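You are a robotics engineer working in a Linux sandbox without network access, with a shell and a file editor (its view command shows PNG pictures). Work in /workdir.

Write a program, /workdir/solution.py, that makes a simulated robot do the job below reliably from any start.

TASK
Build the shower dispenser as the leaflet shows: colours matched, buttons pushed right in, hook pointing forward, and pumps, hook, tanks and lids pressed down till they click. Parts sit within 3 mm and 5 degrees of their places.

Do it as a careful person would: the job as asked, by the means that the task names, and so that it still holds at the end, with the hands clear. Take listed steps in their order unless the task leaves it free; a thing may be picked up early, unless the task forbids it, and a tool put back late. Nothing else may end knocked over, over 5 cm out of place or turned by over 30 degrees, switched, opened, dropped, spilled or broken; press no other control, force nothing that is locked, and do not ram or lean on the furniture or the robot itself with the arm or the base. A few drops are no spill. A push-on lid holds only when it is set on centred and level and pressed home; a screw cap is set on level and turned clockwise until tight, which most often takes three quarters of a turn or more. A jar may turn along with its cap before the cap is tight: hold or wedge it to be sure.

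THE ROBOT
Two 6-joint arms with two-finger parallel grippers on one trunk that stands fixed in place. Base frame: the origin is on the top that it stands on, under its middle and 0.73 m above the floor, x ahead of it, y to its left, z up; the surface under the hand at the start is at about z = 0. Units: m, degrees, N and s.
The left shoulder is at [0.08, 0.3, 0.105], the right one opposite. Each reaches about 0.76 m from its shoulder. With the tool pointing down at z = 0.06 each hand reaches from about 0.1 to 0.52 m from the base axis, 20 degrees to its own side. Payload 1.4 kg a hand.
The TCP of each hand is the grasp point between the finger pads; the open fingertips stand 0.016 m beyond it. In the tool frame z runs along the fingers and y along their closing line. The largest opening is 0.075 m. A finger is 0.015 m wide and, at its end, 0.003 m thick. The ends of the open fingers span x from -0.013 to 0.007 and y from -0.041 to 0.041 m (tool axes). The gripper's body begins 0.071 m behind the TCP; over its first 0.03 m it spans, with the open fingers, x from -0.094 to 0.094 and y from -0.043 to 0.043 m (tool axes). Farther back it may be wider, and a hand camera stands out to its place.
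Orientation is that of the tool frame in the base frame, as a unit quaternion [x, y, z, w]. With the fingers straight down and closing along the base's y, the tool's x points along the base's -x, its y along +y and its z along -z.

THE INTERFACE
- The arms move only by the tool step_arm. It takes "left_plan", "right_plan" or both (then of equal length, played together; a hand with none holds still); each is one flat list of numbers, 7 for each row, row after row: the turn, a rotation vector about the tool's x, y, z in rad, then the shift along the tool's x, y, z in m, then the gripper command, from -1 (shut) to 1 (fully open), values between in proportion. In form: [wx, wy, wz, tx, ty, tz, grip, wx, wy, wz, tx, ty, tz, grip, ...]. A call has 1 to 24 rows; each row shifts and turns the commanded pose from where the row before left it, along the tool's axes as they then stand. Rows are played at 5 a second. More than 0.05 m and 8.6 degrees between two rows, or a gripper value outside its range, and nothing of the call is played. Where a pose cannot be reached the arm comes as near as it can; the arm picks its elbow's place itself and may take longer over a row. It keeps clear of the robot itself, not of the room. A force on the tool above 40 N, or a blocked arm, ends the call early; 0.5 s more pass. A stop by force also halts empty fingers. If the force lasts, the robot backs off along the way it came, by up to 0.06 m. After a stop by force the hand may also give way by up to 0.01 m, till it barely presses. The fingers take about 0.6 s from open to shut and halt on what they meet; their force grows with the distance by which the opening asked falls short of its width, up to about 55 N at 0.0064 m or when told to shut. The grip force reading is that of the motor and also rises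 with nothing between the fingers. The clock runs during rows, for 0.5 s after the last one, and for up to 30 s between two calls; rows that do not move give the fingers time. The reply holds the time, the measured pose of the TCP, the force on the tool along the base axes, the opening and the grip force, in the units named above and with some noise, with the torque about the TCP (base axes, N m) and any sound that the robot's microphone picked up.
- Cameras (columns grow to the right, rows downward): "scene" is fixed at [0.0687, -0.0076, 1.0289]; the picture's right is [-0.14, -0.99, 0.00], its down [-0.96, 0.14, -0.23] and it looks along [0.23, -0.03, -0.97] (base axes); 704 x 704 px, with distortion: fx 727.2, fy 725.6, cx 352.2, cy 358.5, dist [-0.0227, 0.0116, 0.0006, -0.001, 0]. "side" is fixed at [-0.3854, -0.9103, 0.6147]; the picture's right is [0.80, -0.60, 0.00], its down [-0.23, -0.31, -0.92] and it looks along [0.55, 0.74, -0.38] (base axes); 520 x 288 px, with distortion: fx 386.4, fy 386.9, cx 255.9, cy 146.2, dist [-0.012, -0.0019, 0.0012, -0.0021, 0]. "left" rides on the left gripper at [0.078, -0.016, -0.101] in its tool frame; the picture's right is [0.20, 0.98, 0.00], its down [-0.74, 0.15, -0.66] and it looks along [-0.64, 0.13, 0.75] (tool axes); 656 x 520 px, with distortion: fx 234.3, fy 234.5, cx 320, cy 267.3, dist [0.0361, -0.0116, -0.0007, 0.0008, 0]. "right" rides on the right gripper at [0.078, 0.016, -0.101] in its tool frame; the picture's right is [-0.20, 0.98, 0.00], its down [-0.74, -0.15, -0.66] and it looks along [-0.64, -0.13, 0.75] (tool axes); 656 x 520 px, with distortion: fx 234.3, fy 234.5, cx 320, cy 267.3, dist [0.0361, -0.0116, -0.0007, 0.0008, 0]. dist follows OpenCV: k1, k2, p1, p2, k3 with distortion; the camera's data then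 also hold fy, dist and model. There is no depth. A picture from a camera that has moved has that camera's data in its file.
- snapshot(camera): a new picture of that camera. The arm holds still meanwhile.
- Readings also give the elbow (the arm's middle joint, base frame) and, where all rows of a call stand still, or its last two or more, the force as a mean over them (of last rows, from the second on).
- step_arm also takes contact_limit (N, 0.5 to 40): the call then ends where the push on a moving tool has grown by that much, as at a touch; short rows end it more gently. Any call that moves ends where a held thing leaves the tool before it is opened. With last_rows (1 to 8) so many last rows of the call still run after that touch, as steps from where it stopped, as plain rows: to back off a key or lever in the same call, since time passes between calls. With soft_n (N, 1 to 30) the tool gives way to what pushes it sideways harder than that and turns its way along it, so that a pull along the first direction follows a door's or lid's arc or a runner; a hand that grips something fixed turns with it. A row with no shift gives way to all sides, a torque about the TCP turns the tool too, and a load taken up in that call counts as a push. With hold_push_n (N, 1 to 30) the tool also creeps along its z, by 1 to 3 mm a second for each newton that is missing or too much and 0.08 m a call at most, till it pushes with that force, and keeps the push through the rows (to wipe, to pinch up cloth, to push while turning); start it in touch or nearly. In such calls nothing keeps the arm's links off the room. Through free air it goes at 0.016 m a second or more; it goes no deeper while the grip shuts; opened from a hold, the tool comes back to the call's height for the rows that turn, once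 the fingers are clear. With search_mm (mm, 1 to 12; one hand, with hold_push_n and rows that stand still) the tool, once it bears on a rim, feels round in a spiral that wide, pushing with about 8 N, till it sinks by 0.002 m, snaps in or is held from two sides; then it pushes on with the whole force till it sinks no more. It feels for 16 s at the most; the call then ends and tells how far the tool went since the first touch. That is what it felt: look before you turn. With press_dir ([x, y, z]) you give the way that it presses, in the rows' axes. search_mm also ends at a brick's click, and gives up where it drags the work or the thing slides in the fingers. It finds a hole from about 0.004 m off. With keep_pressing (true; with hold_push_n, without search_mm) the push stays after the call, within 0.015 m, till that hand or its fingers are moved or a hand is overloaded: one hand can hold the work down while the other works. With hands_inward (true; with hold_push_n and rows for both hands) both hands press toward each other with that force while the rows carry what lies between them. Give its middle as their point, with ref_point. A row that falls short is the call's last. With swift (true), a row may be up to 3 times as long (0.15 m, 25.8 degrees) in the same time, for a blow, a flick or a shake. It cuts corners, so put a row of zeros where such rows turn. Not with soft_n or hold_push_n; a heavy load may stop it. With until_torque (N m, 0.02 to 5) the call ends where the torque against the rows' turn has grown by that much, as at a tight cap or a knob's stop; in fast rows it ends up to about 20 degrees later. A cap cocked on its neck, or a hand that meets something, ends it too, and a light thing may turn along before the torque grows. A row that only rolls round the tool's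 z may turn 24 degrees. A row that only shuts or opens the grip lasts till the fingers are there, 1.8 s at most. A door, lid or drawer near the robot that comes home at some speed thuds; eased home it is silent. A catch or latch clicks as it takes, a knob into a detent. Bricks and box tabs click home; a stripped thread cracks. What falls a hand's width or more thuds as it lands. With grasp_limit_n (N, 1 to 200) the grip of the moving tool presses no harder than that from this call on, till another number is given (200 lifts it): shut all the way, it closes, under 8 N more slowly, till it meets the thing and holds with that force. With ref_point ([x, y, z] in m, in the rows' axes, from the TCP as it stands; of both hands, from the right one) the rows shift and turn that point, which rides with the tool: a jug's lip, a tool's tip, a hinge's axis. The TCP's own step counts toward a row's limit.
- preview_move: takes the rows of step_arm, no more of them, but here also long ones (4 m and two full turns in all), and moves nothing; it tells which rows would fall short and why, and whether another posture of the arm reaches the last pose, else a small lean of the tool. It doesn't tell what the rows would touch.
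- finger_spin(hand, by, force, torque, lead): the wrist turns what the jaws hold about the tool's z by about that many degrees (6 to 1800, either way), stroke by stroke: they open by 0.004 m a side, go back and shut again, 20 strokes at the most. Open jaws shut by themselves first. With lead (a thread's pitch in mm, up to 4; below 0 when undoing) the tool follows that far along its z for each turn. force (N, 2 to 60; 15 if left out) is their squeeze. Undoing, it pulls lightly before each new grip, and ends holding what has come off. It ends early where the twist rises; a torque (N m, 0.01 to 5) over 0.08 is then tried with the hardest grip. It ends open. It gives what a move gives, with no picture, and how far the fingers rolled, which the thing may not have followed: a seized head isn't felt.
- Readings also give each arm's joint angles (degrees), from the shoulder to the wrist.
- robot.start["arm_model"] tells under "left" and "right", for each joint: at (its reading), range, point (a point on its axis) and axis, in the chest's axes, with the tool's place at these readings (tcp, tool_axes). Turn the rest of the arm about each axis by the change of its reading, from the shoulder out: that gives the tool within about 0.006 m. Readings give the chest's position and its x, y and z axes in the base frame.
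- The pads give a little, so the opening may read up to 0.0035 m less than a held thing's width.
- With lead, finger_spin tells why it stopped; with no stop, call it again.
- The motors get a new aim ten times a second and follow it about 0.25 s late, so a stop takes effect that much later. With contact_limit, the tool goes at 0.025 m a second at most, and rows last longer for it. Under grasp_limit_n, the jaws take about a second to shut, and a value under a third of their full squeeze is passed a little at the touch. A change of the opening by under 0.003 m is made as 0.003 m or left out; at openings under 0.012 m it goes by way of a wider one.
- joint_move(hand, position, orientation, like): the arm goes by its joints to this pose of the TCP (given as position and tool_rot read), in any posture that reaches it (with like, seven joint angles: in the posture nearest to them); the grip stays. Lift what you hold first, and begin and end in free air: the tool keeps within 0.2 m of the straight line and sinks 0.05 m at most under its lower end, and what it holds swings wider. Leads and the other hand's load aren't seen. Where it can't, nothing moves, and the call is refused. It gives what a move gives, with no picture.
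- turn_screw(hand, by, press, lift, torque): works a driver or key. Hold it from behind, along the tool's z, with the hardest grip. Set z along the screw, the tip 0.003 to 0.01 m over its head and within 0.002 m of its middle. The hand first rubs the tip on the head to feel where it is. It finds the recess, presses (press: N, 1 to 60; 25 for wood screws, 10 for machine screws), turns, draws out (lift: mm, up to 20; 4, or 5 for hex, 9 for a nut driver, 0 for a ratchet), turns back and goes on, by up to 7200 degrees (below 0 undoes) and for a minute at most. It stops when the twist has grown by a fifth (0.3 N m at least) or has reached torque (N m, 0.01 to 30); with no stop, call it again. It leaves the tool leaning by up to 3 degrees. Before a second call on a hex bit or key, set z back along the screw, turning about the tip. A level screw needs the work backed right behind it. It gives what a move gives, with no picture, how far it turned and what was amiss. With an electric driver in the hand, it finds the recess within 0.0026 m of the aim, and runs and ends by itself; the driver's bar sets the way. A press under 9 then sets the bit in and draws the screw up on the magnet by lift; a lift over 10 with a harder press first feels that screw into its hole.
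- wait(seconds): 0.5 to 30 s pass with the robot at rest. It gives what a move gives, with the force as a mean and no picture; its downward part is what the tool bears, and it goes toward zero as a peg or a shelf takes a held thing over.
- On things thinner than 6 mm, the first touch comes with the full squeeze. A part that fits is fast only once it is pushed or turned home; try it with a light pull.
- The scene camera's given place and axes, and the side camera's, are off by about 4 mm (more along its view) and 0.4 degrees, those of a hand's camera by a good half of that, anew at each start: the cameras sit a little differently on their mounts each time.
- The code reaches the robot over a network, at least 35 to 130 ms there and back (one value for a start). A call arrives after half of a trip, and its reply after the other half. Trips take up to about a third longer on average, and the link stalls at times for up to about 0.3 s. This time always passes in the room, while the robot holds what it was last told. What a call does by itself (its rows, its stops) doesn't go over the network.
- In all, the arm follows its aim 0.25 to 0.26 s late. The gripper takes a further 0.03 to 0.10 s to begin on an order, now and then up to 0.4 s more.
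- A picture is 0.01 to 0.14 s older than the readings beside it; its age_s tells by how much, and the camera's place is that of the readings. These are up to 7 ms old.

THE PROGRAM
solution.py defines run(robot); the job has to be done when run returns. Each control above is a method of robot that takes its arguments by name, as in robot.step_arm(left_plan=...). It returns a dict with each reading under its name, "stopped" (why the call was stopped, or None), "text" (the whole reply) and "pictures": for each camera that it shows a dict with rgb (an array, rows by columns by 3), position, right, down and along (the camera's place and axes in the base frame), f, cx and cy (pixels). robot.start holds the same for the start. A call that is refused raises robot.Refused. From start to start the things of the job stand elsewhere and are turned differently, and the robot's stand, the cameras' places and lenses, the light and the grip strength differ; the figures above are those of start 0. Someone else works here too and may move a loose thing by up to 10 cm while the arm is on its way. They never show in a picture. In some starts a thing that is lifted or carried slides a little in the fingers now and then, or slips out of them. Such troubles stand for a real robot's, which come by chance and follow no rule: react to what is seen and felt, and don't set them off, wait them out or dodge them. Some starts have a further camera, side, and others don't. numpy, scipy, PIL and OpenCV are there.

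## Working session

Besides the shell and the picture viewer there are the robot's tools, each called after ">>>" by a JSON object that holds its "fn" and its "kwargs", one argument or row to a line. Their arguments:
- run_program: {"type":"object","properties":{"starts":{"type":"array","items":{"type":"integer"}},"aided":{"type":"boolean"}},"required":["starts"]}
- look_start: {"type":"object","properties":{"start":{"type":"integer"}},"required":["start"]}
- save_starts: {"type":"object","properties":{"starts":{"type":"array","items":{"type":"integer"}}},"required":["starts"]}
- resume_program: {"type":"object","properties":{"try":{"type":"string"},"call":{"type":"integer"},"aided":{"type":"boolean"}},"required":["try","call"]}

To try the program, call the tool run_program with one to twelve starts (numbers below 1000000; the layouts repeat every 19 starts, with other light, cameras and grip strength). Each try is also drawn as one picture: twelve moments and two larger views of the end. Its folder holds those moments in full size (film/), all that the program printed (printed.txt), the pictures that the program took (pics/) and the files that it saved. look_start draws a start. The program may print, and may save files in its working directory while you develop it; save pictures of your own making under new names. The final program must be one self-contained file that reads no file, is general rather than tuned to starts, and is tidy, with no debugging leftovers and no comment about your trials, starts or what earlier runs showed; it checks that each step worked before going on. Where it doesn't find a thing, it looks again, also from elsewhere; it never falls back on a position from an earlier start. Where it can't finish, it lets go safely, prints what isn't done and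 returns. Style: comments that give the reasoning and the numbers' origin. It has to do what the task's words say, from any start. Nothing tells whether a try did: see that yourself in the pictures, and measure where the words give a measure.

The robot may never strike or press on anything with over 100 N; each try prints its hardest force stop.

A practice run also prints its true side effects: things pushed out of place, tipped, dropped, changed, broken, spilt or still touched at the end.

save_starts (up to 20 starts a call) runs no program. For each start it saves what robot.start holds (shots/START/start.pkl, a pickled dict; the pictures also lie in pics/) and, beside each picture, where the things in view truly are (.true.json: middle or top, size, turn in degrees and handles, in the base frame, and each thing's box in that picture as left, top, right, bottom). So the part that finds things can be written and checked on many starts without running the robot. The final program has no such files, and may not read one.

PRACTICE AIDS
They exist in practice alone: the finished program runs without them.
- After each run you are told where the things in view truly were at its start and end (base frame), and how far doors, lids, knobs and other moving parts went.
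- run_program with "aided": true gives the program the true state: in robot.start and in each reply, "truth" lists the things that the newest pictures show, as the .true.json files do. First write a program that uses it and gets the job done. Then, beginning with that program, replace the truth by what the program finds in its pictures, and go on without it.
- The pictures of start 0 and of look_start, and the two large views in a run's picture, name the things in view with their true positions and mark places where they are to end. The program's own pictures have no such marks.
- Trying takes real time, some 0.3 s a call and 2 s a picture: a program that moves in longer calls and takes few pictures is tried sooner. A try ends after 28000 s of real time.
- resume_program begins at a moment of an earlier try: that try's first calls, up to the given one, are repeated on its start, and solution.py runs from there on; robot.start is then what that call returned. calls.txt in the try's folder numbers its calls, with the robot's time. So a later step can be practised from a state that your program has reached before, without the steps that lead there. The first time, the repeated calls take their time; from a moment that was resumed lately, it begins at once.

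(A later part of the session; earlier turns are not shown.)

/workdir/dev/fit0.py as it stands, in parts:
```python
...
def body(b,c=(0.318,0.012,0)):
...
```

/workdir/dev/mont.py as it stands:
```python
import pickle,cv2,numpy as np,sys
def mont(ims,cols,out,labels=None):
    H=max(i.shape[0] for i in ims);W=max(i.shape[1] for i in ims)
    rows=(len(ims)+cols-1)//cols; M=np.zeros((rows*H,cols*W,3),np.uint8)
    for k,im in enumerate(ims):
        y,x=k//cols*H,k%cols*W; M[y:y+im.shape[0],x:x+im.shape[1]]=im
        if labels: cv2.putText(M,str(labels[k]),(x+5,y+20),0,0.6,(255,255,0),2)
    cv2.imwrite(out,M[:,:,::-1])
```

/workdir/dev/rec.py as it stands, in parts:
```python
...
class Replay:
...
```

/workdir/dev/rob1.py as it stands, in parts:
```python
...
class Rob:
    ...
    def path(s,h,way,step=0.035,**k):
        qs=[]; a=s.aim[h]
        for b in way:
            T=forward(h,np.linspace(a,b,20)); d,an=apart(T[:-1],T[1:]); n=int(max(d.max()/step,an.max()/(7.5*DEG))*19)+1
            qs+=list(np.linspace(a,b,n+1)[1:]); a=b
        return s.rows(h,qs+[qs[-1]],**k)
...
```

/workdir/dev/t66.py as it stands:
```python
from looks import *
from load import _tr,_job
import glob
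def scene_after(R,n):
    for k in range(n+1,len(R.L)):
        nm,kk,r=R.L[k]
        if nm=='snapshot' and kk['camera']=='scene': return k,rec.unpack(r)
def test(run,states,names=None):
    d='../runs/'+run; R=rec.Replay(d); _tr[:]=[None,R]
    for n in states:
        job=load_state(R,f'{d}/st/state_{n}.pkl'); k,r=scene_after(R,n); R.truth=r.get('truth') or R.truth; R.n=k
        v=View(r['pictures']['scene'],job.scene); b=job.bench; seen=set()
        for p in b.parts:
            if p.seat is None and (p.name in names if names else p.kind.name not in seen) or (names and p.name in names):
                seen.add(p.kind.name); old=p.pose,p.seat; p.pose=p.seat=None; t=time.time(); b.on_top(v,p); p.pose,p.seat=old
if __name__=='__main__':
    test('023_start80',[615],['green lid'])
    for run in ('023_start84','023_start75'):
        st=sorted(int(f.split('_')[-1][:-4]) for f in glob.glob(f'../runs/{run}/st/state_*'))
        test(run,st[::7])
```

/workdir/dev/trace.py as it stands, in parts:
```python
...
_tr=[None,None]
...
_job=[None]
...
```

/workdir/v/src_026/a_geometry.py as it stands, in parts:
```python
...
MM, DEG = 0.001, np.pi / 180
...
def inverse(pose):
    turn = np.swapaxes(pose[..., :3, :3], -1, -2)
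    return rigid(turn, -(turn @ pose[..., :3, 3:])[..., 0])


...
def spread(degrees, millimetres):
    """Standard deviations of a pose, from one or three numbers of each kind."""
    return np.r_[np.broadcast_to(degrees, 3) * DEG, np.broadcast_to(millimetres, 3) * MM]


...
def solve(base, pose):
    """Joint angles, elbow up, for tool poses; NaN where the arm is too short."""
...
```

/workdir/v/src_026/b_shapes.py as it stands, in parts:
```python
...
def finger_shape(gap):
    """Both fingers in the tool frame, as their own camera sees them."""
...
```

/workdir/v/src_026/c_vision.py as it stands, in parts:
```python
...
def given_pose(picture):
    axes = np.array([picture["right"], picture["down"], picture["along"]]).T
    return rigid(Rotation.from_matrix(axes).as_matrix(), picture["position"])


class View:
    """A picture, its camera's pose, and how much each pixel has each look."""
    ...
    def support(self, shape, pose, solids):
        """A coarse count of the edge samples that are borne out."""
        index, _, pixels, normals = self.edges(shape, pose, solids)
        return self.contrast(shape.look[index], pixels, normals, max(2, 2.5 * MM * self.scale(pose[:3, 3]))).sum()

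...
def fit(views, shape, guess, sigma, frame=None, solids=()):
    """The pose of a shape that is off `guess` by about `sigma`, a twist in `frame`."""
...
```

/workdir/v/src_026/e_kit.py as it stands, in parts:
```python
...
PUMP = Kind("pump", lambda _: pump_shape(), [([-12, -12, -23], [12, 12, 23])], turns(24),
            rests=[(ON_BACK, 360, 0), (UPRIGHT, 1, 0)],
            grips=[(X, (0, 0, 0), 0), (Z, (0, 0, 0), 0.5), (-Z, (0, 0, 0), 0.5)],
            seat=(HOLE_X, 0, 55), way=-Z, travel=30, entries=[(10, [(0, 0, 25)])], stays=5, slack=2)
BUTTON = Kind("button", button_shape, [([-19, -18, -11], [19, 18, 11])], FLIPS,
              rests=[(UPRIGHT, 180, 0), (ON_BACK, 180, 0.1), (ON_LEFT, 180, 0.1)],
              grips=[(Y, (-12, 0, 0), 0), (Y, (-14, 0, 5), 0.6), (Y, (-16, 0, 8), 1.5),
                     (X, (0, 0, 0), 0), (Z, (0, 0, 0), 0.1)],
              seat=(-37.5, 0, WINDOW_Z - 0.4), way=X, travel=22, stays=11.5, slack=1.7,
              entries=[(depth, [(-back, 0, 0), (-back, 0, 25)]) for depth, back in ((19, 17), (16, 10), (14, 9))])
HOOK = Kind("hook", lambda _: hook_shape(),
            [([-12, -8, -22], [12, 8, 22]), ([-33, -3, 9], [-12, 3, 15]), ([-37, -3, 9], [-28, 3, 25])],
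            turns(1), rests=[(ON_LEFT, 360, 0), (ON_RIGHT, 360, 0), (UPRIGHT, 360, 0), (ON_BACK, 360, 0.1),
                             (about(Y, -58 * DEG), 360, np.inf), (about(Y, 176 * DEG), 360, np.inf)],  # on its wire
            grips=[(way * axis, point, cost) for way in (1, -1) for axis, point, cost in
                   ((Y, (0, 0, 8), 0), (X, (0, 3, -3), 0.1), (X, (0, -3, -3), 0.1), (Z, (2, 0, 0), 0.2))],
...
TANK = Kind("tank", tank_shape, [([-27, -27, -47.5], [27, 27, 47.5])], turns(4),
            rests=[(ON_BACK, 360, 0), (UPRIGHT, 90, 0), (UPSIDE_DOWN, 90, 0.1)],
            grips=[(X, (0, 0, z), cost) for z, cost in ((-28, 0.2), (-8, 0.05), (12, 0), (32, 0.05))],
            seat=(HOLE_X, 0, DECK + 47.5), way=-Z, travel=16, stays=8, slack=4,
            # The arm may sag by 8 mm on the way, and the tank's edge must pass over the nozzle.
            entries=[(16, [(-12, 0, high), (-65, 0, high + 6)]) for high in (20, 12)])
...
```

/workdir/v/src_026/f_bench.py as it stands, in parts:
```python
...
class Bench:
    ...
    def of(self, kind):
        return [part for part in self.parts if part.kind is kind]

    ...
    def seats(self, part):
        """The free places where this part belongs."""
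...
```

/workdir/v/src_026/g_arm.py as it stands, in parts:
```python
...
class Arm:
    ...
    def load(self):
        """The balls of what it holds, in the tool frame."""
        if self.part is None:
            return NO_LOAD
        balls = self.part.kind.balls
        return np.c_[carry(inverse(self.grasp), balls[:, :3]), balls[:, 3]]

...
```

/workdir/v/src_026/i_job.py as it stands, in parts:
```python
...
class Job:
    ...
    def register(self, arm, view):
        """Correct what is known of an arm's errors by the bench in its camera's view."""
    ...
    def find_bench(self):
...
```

View /workdir/v/a.png

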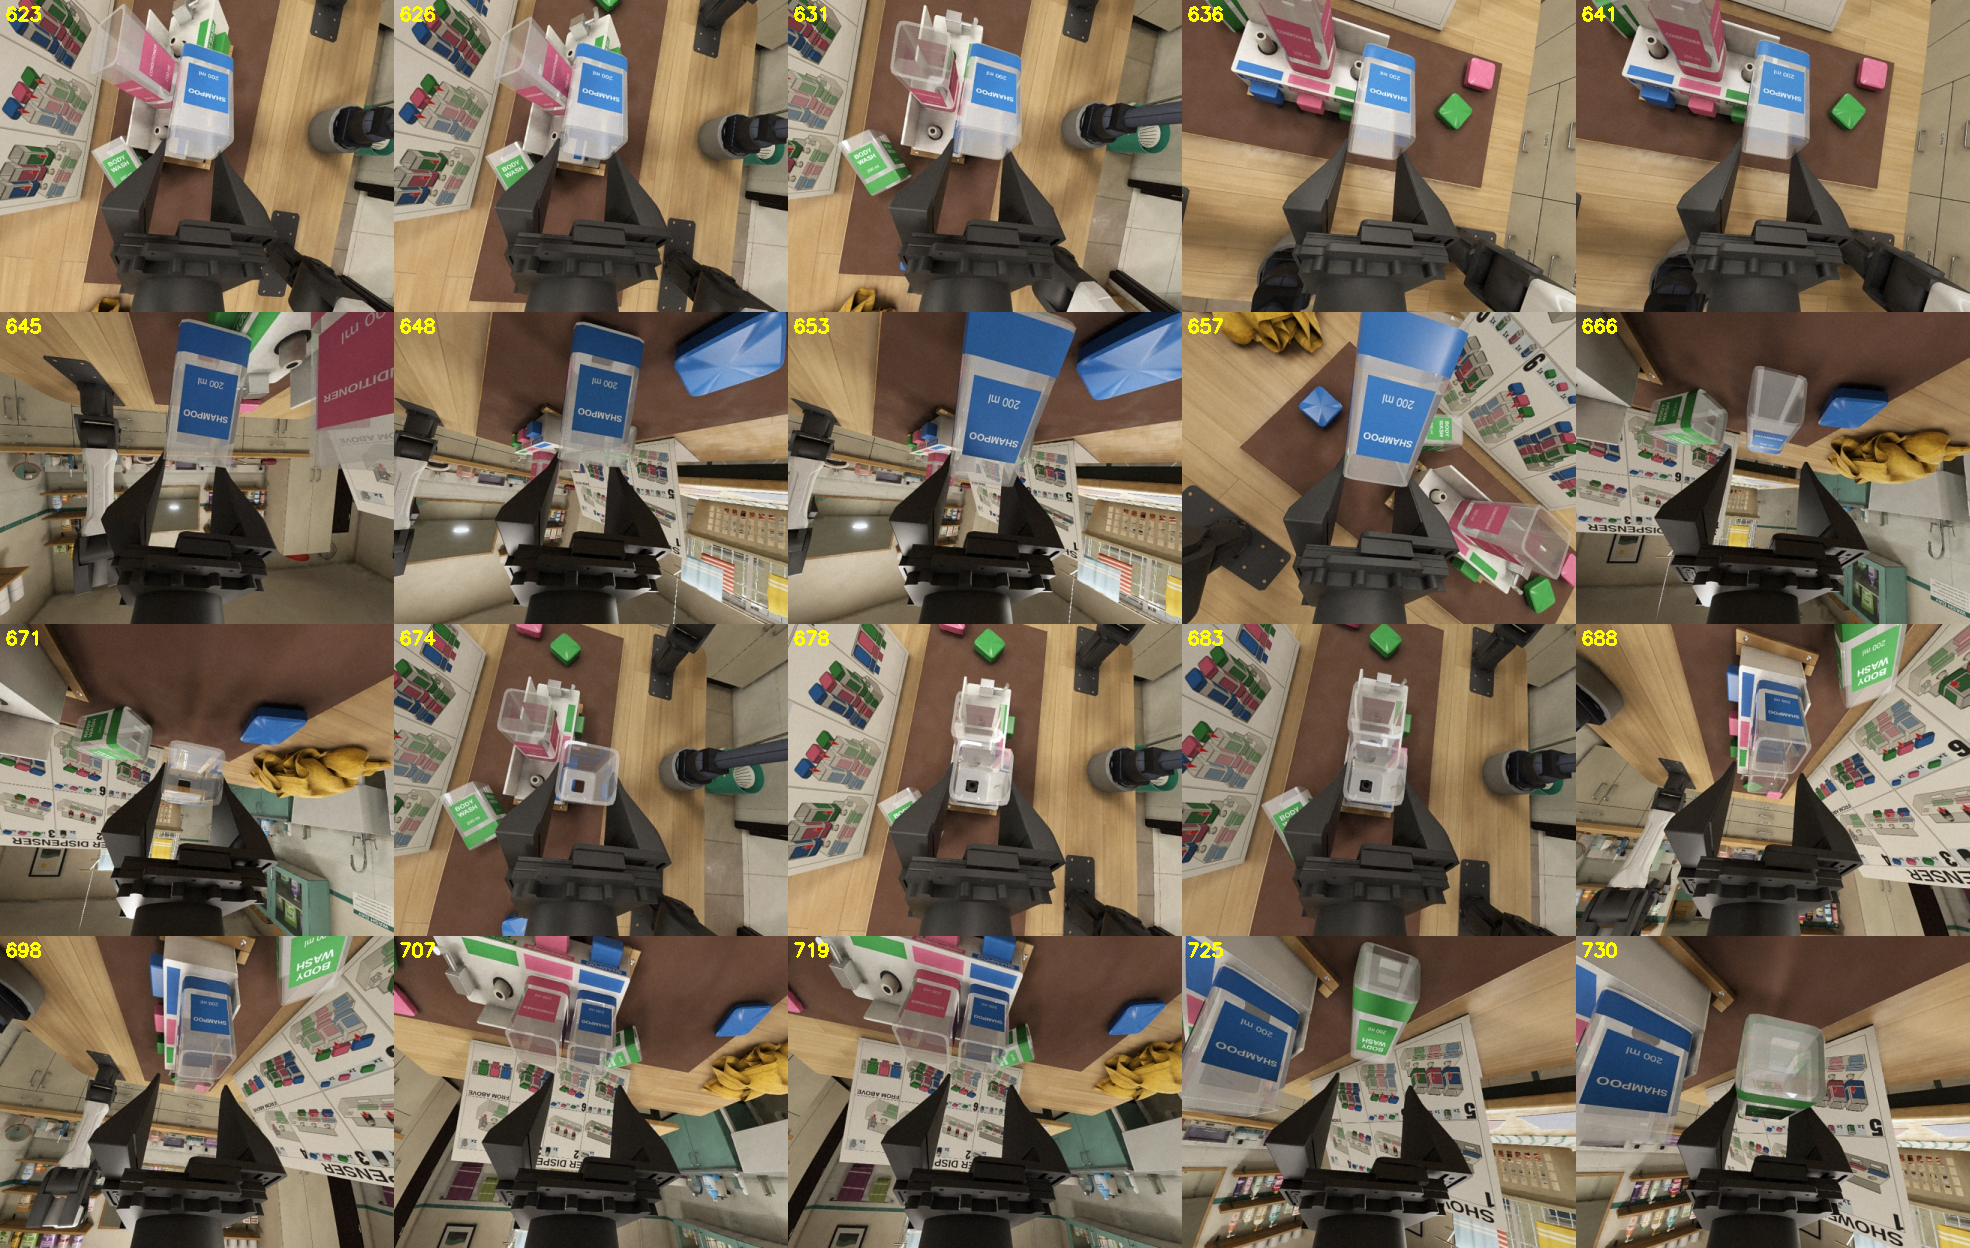

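```bash
cd /workdir/dev; cat > t74.py <<'E'
from t66 import *
from load import _tr,_job
import json
D='../runs/026_start1009/pics/'
R=rec.Replay('../runs/027_start1009'); _tr[:]=[None,R]; R.truth=None
def pic(f):
    p=json.load(open(f[:-4]+'.json')); p['rgb']=cv2.imread(f)[:,:,::-1].copy(); return p
files=sorted(((int(os.path.basename(f).split('_')[0]),f) for f in glob.glob(D+'*.png')))
job=_job[0]=Job(R); b=job.bench; load.save_state=lambda *a:None
cur=[None]; job.picture=lambda cam:cur[0]
A={a.hand:a for a in job.arms}; M0={h:a.mount.copy() for h,a in A.items()}; F={h:[] for h in A}
def setq(arm,p):
    arm.q=solve(arm.stand,given_pose(p)@inverse(M0[arm.hand])); arm.way=np.zeros(6)
def gap_of(arm,p):
    v=View(p,arm.mount); gs=np.arange(0,76,2)*MM
    return gs[np.argmax([v.support(finger_shape(g),np.eye(4),[]) for g in gs])]
if __name__=='__main__':
  print(list(pic(files[5][1]).keys()))
  homes=[(225,PUMP,None),(486,BUTTON,None),(520,HOOK,None),(581,TANK,'pink'),(720,TANK,'blue'),(850,TANK,'green')]
  for n,f in files:
    cam=f.split('_')[-1][:-4]
    if n==0 or n>905: continue
    p=cur[0]=pic(f); R.n=n
    while homes and n>homes[0][0]:
        _,k,c=homes.pop(0)
        for part in b.of(k):
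            if c in(None,part.colour): part.seat=part.pose=b.seats(part)[0]; part.home=True
    if cam=='scene':
        if b.body is None:
            for a in job.arms: a.q=a.parked
            job.find_bench(); print('body',b.body[:3,3])
        continue
    arm=A[cam]; setq(arm,p)
    if len(F[cam])<4:
        F[cam].append(View(p,M0[cam])); arm.mount=inverse(fit(F[cam],finger_shape(arm.gap),np.eye(4),spread(0.25,[1.7,1.7,3]),M0[cam]).pose)@M0[cam]
    else: arm.gap=gap_of(arm,p)
    if n in(604,688,743,855): pickle.dump(({h:(a.errors,a.doubt,a.mount,a.seen_at) for h,a in A.items()},b.body,b.leaflet),open(f'/tmp/s{n}.pkl','wb'))
    if n<520: _tr[0]=open('/dev/null','w')
    else: _tr[0]=None
    job.register(arm,View(p,arm.mount))
    if n>=520: print('        err',arm.errors[:6]/DEG,arm.errors[6:9]/MM)
E
python3 t74.py 2>&1 | sed -E 's/ +/ /g' | paste - - | cut -c1-170
```

```text
['position', 'right', 'down', 'along', 'f', 'cx', 'cy', 'fy', 'dist', 'model', 'age_s', 'rgb']	body [0.31 0.01 0. ]
 526 0.0 reg left False 0.48/38 x6 [ 0.01 -0.02 0.28 -0.51 -0.16 -0.58] 0.2s	 err [-0.26 0.31 -0.66 -1.94 -1.19 1.55] [-17.09 -5.1 -0.4 ]
 532 0.0 reg left False 0.41/38 x6 [ 0.00 -0.00 0.00 -0.00 -0.00 -0.00] 0.2s	 err [-0.26 0.31 -0.66 -1.94 -1.19 1.55] [-17.09 -5.1 -0.4 ]
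 535 0.0 reg left True 0.58/288 x7 [-0.13 0.11 -0.04 0.72 1.54 0.94] 0.5s	 err [-0.23 0.33 -0.65 -1.97 -1.19 1.58] [-17.18 -5.1 -0.33]
 545 0.0 reg right True 0.67/519 x2 [-0.15 -0.04 -0.24 -0.25 0.34 -1.32] 0.1s	 err [-0.24 -0.13 0.57 -0.95 0.35 3.59] [-8.2 -4.79 1.45]
 551 0.0 reg right True 0.66/519 x2 [ 0.08 0.08 0.16 0.39 -0.35 -0.04] 0.1s	 err [-0.25 -0.13 0.6 -0.98 0.35 3.6 ] [-8.21 -4.74 1.64]
 554 0.0 reg right True 0.54/449 x7 [-0.03 0.24 0.18 1.84 -0.51 1.90] 0.5s	 err [-0.25 -0.15 0.56 -0.91 0.36 3.59] [-8.2 -4.76 1.35]
 559 0.0 reg right True 0.55/340 x7 [-0.16 0.00 -0.20 -0.82 1.43 0.52] 0.4s	 err [-0.25 -0.16 0.55 -0.89 0.36 3.59] [-8.2 -4.75 1.27]
 562 0.0 reg right True 0.57/351 x7 [ 0.18 0.06 0.11 1.04 -1.68 -0.27] 0.4s	 err [-0.25 -0.16 0.55 -0.9 0.36 3.59] [-8.2 -4.76 1.29]
 566 0.0 reg right True 0.64/480 x7 [-0.29 0.10 0.17 2.23 2.15 -0.95] 0.5s	 err [-0.24 -0.17 0.46 -0.79 0.37 3.61] [-8.23 -4.81 0.8 ]
 580 0.0 reg right True 0.60/437 x7 [ 0.03 -0.05 0.00 0.13 0.24 0.27] 0.4s	 err [-0.24 -0.17 0.45 -0.78 0.38 3.61] [-8.24 -4.82 0.74]
 586 0.0 reg right True 0.63/86 x7 [ 0.08 -0.28 0.18 -0.29 -2.78 -2.30] 0.3s	 err [-0.25 -0.18 0.43 -0.75 0.38 3.61] [-8.27 -4.81 0.65]
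 592 0.0 reg right True 0.60/84 x7 [-0.03 0.06 -0.00 0.23 0.09 0.49] 0.2s	 err [-0.26 -0.18 0.43 -0.75 0.37 3.61] [-8.29 -4.81 0.65]
 594 0.0 reg right False 0.26/348 x6 [-0.08 -0.01 -0.26 -0.90 -0.20 0.61] 0.3s	 err [-0.26 -0.18 0.43 -0.75 0.37 3.61] [-8.29 -4.81 0.65]
 604 0.0 reg left True 0.68/78 x2 [ 0.04 0.41 -0.07 1.92 -0.16 -0.01] 0.1s	 err [-0.23 0.32 -0.62 -1.96 -1.2 1.58] [-17.11 -5.18 -0.29]
 606 0.0 reg left True 0.67/119 x2 [ 0.25 0.02 0.31 -1.01 -2.59 0.92] 0.1s	 err [-0.25 0.32 -0.63 -1.94 -1.2 1.58] [-17.07 -5.21 -0.31]
 612 0.0 reg left True 0.69/132 x2 [-0.07 0.08 0.01 0.40 0.61 -0.11] 0.1s	 err [-0.25 0.31 -0.62 -1.94 -1.21 1.58] [-17.05 -5.23 -0.31]
 615 0.0 reg left True 0.50/441 x7 [ 0.21 0.17 0.24 1.20 0.46 -1.43] 0.4s	 err [-0.27 0.38 -0.72 -1.89 -1.22 1.58] [-17.2 -4.87 -0.39]
 617 0.0 reg left True 0.48/444 x7 [ 0.26 0.04 -0.32 -0.40 -1.36 -1.04] 0.4s	 err [-0.26 0.39 -0.76 -1.87 -1.22 1.58] [-17.24 -4.79 -0.45]
 623 0.0 reg left False 0.18/352 x6 [-0.07 0.05 0.06 0.26 -0.04 0.65] 0.4s	 err [-0.26 0.39 -0.76 -1.87 -1.22 1.58] [-17.24 -4.79 -0.45]
 626 0.0 reg left False 0.20/323 x6 [-0.02 0.01 0.01 0.04 -0.00 0.14] 0.3s	 err [-0.26 0.39 -0.76 -1.87 -1.22 1.58] [-17.24 -4.79 -0.45]
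 631 0.0 reg left False 0.34/442 x6 [-0.03 0.02 0.03 0.11 -0.03 0.22] 0.4s	 err [-0.26 0.39 -0.76 -1.87 -1.22 1.58] [-17.24 -4.79 -0.45]
 636 0.0 reg left True 0.48/702 x7 [ 0.46 0.26 0.09 -6.00 -0.30 3.11] 0.6s	 err [-0.31 0.53 -0.84 -1.89 -1.25 1.5 ] [-17.52 -4.35 -0.49]
 641 0.0 reg left True 0.47/704 x7 [-0.30 0.10 0.16 -2.01 1.29 -0.99] 0.6s	 err [-0.35 0.55 -0.87 -1.87 -1.27 1.46] [-17.47 -4.21 -0.62]
 645 0.0 reg left False 0.32/187 x6 [-0.57 -0.75 0.72 -4.90 4.53 -5.79] 0.4s	 err [-0.35 0.55 -0.87 -1.87 -1.27 1.46] [-17.47 -4.21 -0.62]
 648 0.0 reg left True 0.48/313 x7 [-0.51 -0.04 0.76 1.29 1.93 0.68] 0.4s	 err [-0.29 0.5 -0.83 -1.91 -1.27 1.56] [-17.66 -4.44 -0.82]
 653 0.0 reg left True 0.45/293 x7 [-0.10 0.03 0.01 0.46 -0.83 -0.66] 0.4s	 err [-0.25 0.48 -0.8 -1.94 -1.26 1.6 ] [-17.83 -4.55 -0.75]
 657 0.0 reg left True 0.54/200 x7 [-0.05 -0.42 -0.31 -3.27 -1.46 -0.49] 0.4s	 err [-0.27 0.45 -0.71 -2.01 -1.26 1.58] [-17.92 -4.55 -0.61]
 666 0.0 reg left False 0.39/55 x6 [-0.36 -0.13 0.17 -3.64 1.56 -0.06] 0.2s	 err [-0.27 0.45 -0.71 -2.01 -1.26 1.58] [-17.92 -4.55 -0.61]
 671 0.0 reg left False 0.34/57 x6 [-0.00 -0.00 0.00 -0.00 0.00 -0.00] 0.2s	 err [-0.27 0.45 -0.71 -2.01 -1.26 1.58] [-17.92 -4.55 -0.61]
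 674 0.0 reg left True 0.54/423 x7 [ 0.62 -0.41 0.44 -3.45 1.91 1.54] 0.4s	 err [-0.13 0.25 -0.47 -2.14 -1.26 1.73] [-18.21 -5.48 -0.58]
 678 0.0 reg left False 0.28/345 x6 [-0.24 0.25 -0.18 1.47 -0.98 -0.31] 0.3s	 err [-0.13 0.25 -0.47 -2.14 -1.26 1.73] [-18.21 -5.48 -0.58]
 683 0.0 reg left False 0.33/323 x6 [-0.03 0.03 -0.02 0.20 -0.13 -0.04] 0.3s	 err [-0.13 0.25 -0.47 -2.14 -1.26 1.73] [-18.21 -5.48 -0.58]
 688 0.0 reg left True 0.52/437 x7 [-0.09 0.18 -0.22 -1.03 -0.22 1.97] 0.4s	 err [-0.14 0.23 -0.7 -1.92 -1.3 1.71] [-18.42 -5.44 -1.82]
 698 0.0 reg left True 0.50/414 x7 [-0.04 0.08 0.29 -0.67 -0.95 0.64] 0.4s	 err [-0.14 0.19 -0.82 -1.78 -1.32 1.71] [-18.53 -5.52 -2.6 ]
 707 0.0 reg left True 0.53/520 x7 [ 0.07 0.07 0.01 1.78 0.73 -2.45] 0.5s	 err [-0.2 0.15 -1.11 -1.48 -1.36 1.66] [-18.56 -5.43 -4.09]
 719 0.0 reg left True 0.53/468 x7 [-0.11 -0.26 0.08 1.06 -1.27 0.05] 0.5s	 err [-0.23 0.13 -1.26 -1.32 -1.39 1.63] [-18.58 -5.37 -4.89]
 725 0.0 reg left True 0.45/151 x7 [-0.10 -0.58 -0.08 -0.37 4.50 -0.18] 0.4s	 err [-0.22 0.1 -1.24 -1.36 -1.41 1.64] [-18.73 -5.49 -4.96]
 730 0.0 reg left False 0.32/146 x6 [ 0.10 0.10 -0.01 0.53 0.12 -0.28] 0.3s	 err [-0.22 0.1 -1.24 -1.36 -1.41 1.64] [-18.73 -5.49 -4.96]
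 733 0.0 reg left True 0.50/63 x7 [-0.26 1.02 -0.26 4.99 0.60 3.67] 0.2s	 err [-0.25 0.19 -1.41 -1.28 -1.45 1.6 ] [-19.01 -5.13 -5.47]
 743 0.0 reg right True 0.49/129 x7 [-0.67 -0.40 -0.62 -1.14 0.03 -1.46] 0.3s	 err [-0.32 -0.15 0.43 -0.84 0.36 3.53] [-8.71 -4.85 0.82]
 745 0.0 reg right True 0.43/194 x7 [-0.08 -0.50 -0.47 -2.29 -0.29 -0.44] 0.4s	 err [-0.38 -0.08 0.39 -0.92 0.36 3.45] [-9.27 -4.93 0.94]
 747 0.0 reg right True 0.59/59 x7 [-0.01 0.79 0.13 2.66 0.80 0.89] 0.2s	 err [-0.38 -0.11 0.42 -0.92 0.35 3.45] [-9.16 -4.86 0.91]
 749 0.0 reg right True 0.39/185 x7 [-0.21 -0.68 -0.20 -3.10 -0.41 -0.68] 0.3s	 err [-0.42 -0.07 0.38 -0.96 0.35 3.4 ] [-9.51 -4.91 0.89]
 751 0.0 reg right True 0.59/59 x7 [ 0.19 0.77 -0.03 3.17 0.08 0.85] 0.2s	 err [-0.42 -0.09 0.4 -0.95 0.33 3.39] [-9.45 -4.86 0.87]
 756 0.0 reg right True 0.40/187 x7 [-0.20 -0.71 -0.20 -2.92 -0.37 -0.83] 0.3s	 err [-0.46 -0.05 0.37 -0.99 0.33 3.35] [-9.76 -4.91 0.85]
 758 0.0 reg right True 0.58/59 x7 [ 0.19 0.76 0.02 2.94 0.17 0.91] 0.2s	 err [-0.45 -0.07 0.39 -0.99 0.32 3.34] [-9.69 -4.85 0.83]
 760 0.0 reg right True 0.40/179 x7 [-0.07 -0.85 -0.04 -2.78 0.29 -1.12] 0.3s	 err [-0.46 -0.06 0.36 -0.99 0.33 3.33] [-9.82 -4.91 0.75]
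 762 0.0 reg right True 0.60/59 x7 [ 0.15 0.84 -0.00 3.19 -0.19 0.87] 0.2s	 err [-0.46 -0.08 0.38 -0.99 0.32 3.33] [-9.78 -4.85 0.75]
 764 0.0 reg right True 0.41/184 x7 [-0.25 -0.63 -0.12 -2.91 -0.30 -0.87] 0.4s	 err [-0.5 -0.05 0.35 -1.02 0.32 3.29] [-10.05 -4.89 0.71]
 769 0.0 reg right True 0.59/58 x7 [ 0.04 0.54 0.14 2.09 0.26 0.16] 0.2s	 err [-0.5 -0.05 0.36 -1.02 0.31 3.28] [-10.03 -4.86 0.71]
 771 0.0 reg right True 0.37/160 x7 [ 0.02 -0.18 -0.14 -0.66 -0.64 -0.02] 0.3s	 err [-0.52 -0.04 0.36 -1.05 0.31 3.25] [-10.18 -4.86 0.76]
 773 0.0 reg right True 0.60/59 x7 [ 0.08 0.41 0.03 1.68 0.51 0.37] 0.2s	 err [-0.51 -0.05 0.37 -1.05 0.3 3.25] [-10.14 -4.83 0.74]
 775 0.0 reg right True 0.42/184 x7 [-0.17 -0.70 -0.15 -2.90 -0.30 -0.87] 0.4s	 err [-0.54 -0.03 0.34 -1.07 0.3 3.22] [-10.35 -4.88 0.69]
 777 0.0 reg right True 0.60/60 x7 [ 0.20 0.71 -0.07 2.88 0.00 0.98] 0.2s	 err [-0.54 -0.05 0.36 -1.06 0.29 3.22] [-10.3 -4.83 0.66]
 782 0.0 reg right True 0.42/191 x7 [-0.27 -0.65 -0.11 -2.78 -0.18 -0.96] 0.4s	 err [-0.57 -0.02 0.33 -1.09 0.29 3.18] [-10.51 -4.86 0.62]
 784 0.0 reg right True 0.58/59 x7 [ 0.20 0.68 -0.04 2.78 0.10 0.85] 0.2s	 err [-0.56 -0.04 0.35 -1.08 0.28 3.18] [-10.46 -4.82 0.6 ]
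 786 0.0 reg right True 0.38/157 x7 [-0.00 -0.18 0.09 -0.77 -0.24 -0.27] 0.3s	 err [-0.57 -0.03 0.35 -1.09 0.28 3.17] [-10.54 -4.81 0.59]
 792 0.0 reg right False 0.34/137 x6 [ 0.02 0.01 0.03 0.06 -0.00 -0.01] 0.2s	 err [-0.57 -0.03 0.35 -1.09 0.28 3.17] [-10.54 -4.81 0.59]
 795 0.0 reg right False 0.25/570 x6 [-0.35 0.30 0.53 0.42 1.76 0.26] 0.5s	 err [-0.57 -0.03 0.35 -1.09 0.28 3.17] [-10.54 -4.81 0.59]
 797 0.0 reg right False 0.26/549 x6 [-0.00 0.00 0.00 0.00 0.00 0.00] 0.4s	 err [-0.57 -0.03 0.35 -1.09 0.28 3.17] [-10.54 -4.81 0.59]
 801 0.0 reg right True 0.41/364 x7 [-0.03 0.98 -0.32 2.08 1.87 5.04] 0.5s	 err [-0.56 -0.04 0.35 -1.1 0.33 3.16] [-10.68 -4.71 0.44]
 803 0.0 reg right False 0.35/364 x6 [ 0.01 -0.07 0.02 -0.14 -0.13 -0.36] 0.4s	 err [-0.56 -0.04 0.35 -1.1 0.33 3.16] [-10.68 -4.71 0.44]
 806 0.0 reg right True 0.43/370 x7 [ 0.63 0.50 -0.54 1.09 -1.29 -0.66] 0.4s	 err [-0.56 -0.06 0.34 -1.08 0.36 3.14] [-10.76 -4.65 0.29]
 810 0.0 reg right True 0.53/438 x7 [-0.42 -0.46 1.07 0.54 1.19 0.01] 0.5s	 err [-0.56 -0.09 0.16 -0.89 0.39 3.15] [-10.98 -4.66 -0.75]
 818 0.0 reg right True 0.52/440 x7 [ 0.19 0.01 -0.23 -0.60 1.40 0.17] 0.4s	 err [-0.56 -0.13 0.03 -0.74 0.4 3.14] [-11.12 -4.68 -1.53]
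 827 0.0 reg right True 0.50/395 x7 [-0.04 -0.01 -0.05 1.19 0.00 -0.86] 0.4s	 err [-0.56 -0.16 -0.06 -0.63 0.41 3.13] [-11.26 -4.65 -2.15]
 838 0.0 reg left True 0.68/152 x2 [ 0.10 -1.00 0.32 -0.93 0.92 -5.36] 0.1s	 err [-0.22 0.19 -1.43 -1.26 -1.43 1.63] [-19.03 -5.11 -5.56]
 846 0.0 reg right True 0.58/707 x7 [-0.35 0.72 -1.52 4.65 -2.74 -1.30] 0.6s	 err [-0.62 -0.38 -0.07 -0.45 0.43 3.03] [-11.35 -3.9 -3.22]
 849 0.0 reg right True 0.50/416 x7 [ 0.02 0.56 1.74 2.20 -5.20 4.42] 0.5s	 err [-0.62 -0.39 -0.19 -0.33 0.46 3.03] [-11.56 -3.92 -3.96]
 855 0.0 reg left True 0.94/43 x2 [-0.44 -0.49 -0.35 -3.30 -0.14 -2.59] 0.1s	 err [-0.23 0.15 -1.41 -1.25 -1.41 1.61] [-18.92 -5.23 -5.6 ]
 861 0.0 reg left True 0.88/43 x2 [ 0.03 -0.04 -0.01 -0.01 -0.20 -0.05] 0.1s	 err [-0.23 0.14 -1.41 -1.25 -1.41 1.61] [-18.92 -5.25 -5.57]
 864 0.0 reg left True 0.43/163 x7 [-0.03 -0.53 -0.15 -4.04 -1.47 0.44] 0.4s	 err [-0.23 0.17 -1.41 -1.27 -1.4 1.61] [-18.92 -5.15 -5.46]
 867 0.0 reg left True 0.43/156 x7 [-0.13 0.06 -0.09 -0.19 -0.18 -0.17] 0.4s	 err [-0.23 0.19 -1.42 -1.27 -1.4 1.6 ] [-18.89 -5.06 -5.36]
 873 0.0 reg left True 0.44/159 x7 [-0.17 0.07 0.03 0.30 0.19 0.15] 0.4s	 err [-0.24 0.21 -1.43 -1.27 -1.39 1.59] [-18.86 -4.99 -5.29]
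 877 0.0 reg left True 0.46/158 x7 [-0.01 0.01 -0.08 -0.31 -0.72 -0.12] 0.4s	 err [-0.24 0.22 -1.43 -1.28 -1.39 1.59] [-18.84 -4.94 -5.21]
 883 0.0 reg left True 0.46/155 x7 [-0.17 -0.04 -0.02 -0.32 0.11 0.38] 0.3s	 err [-0.25 0.24 -1.43 -1.28 -1.39 1.58] [-18.81 -4.87 -5.15]
 888 0.0 reg left True 0.44/159 x7 [ 0.05 -0.03 -0.02 -0.27 -0.45 -0.36] 0.4s	 err [-0.25 0.25 -1.43 -1.28 -1.39 1.57] [-18.79 -4.83 -5.1 ]
 892 0.0 reg left True 0.45/161 x7 [ 0.00 0.03 -0.03 0.15 -0.36 -0.19] 0.4s	 err [-0.26 0.26 -1.43 -1.29 -1.39 1.57] [-18.76 -4.8 -5.05]
 898 0.0 reg left True 0.45/155 x7 [-0.21 -0.03 -0.01 -0.05 0.56 0.34] 0.4s	 err [-0.27 0.27 -1.44 -1.29 -1.39 1.56] [-18.73 -4.75 -5. ]
 901 0.0 reg left True 0.46/155 x7 [ 0.08 0.03 -0.07 -0.18 -1.00 -0.23] 0.4s	 err [-0.27 0.28 -1.44 -1.3 -1.39 1.55] [-18.71 -4.7 -4.92]
 903 0.0 reg left True 0.44/162 x7 [-0.01 0.00 -0.00 0.07 0.04 -0.15] 0.4s	 err [-0.28 0.29 -1.44 -1.3 -1.39 1.55] [-18.69 -4.68 -4.89]
```

```bash
cd /workdir; ls; ls dev src v | head -150; wc -l src/*; diff -r src v/src_026 && echo same
```

```text
dev
pics
runs
shots
solution.py
src
start0
v
dev:
__pycache__
bodyt.py
build.py
cal1.pkl
cal14.pkl
cal6.pkl
cam0.py
cams.pkl
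cams2.pkl
cams3.pkl
coll.pkl
collp.pkl
colours.pkl
det.py
fit0.py
ghost.py
hands.py
hands_button.pkl
hands_hook.pkl
hands_lid.pkl
hands_pump.pkl
hands_tank.pkl
hookv.pkl
hshow.py
kin0.py
lids.pkl
lint.py
load.py
looks.py
mkhands.py
mklids.py
mkscenes.py
mkseats.py
mont.py
mounts.pkl
moved.py
pm.py
rec.py
replay.py
rob1.py
scenes.pkl
scenes.py
seats.pkl
seats.py
slides.py
stats.py
sub.py
t1.py
t10.py
t11.py
t12.py
t13.py
t14.py
t15.py
t16.py
t17.py
t18.py
t19.py
t2.py
t20.py
t21.py
t22.py
t23.py
t24.py
t25.py
t26.py
t27.py
t28.py
t29.py
t3.py
t30.py
t31.py
t32.py
t33.py
t34.py
t35.py
t36.py
t37.py
t38.py
t39.py
t4.py
t40.py
t41.py
t42.py
t43.py
t44.py
t45.py
t46.py
t47.py
t48.py
t49.py
t5.py
t50.py
t51.py
t52.py
t53.py
t54.py
t55.py
t56.py
t57.py
t58.py
t59.py
t5b.py
t6.py
t60.py
t61.py
t62.py
t63.py
t64.py
t65.py
t66.py
t67.py
t68.py
t69.py
t7.py
t70.py
t71.py
t72.py
t73.py
t74.py
t8.py
t9.py
tr.sh
trace.py
x1.py
x10.py
x11.py
x2.py
x3.py
x4.py
x5.py
x6.py
x7.py
x8.py
x9.py

src:
a_geometry.py
b_shapes.py
c_vision.py
d_space.py
e_kit.py
f_bench.py
g_arm.py
h_plan.py
i_job.py

v:
a.png
   182 src/a_geometry.py
   202 src/b_shapes.py
   272 src/c_vision.py
   103 src/d_space.py
   126 src/e_kit.py
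   298 src/f_bench.py
   245 src/g_arm.py
   261 src/h_plan.py
   622 src/i_job.py
  2311 total
same
```

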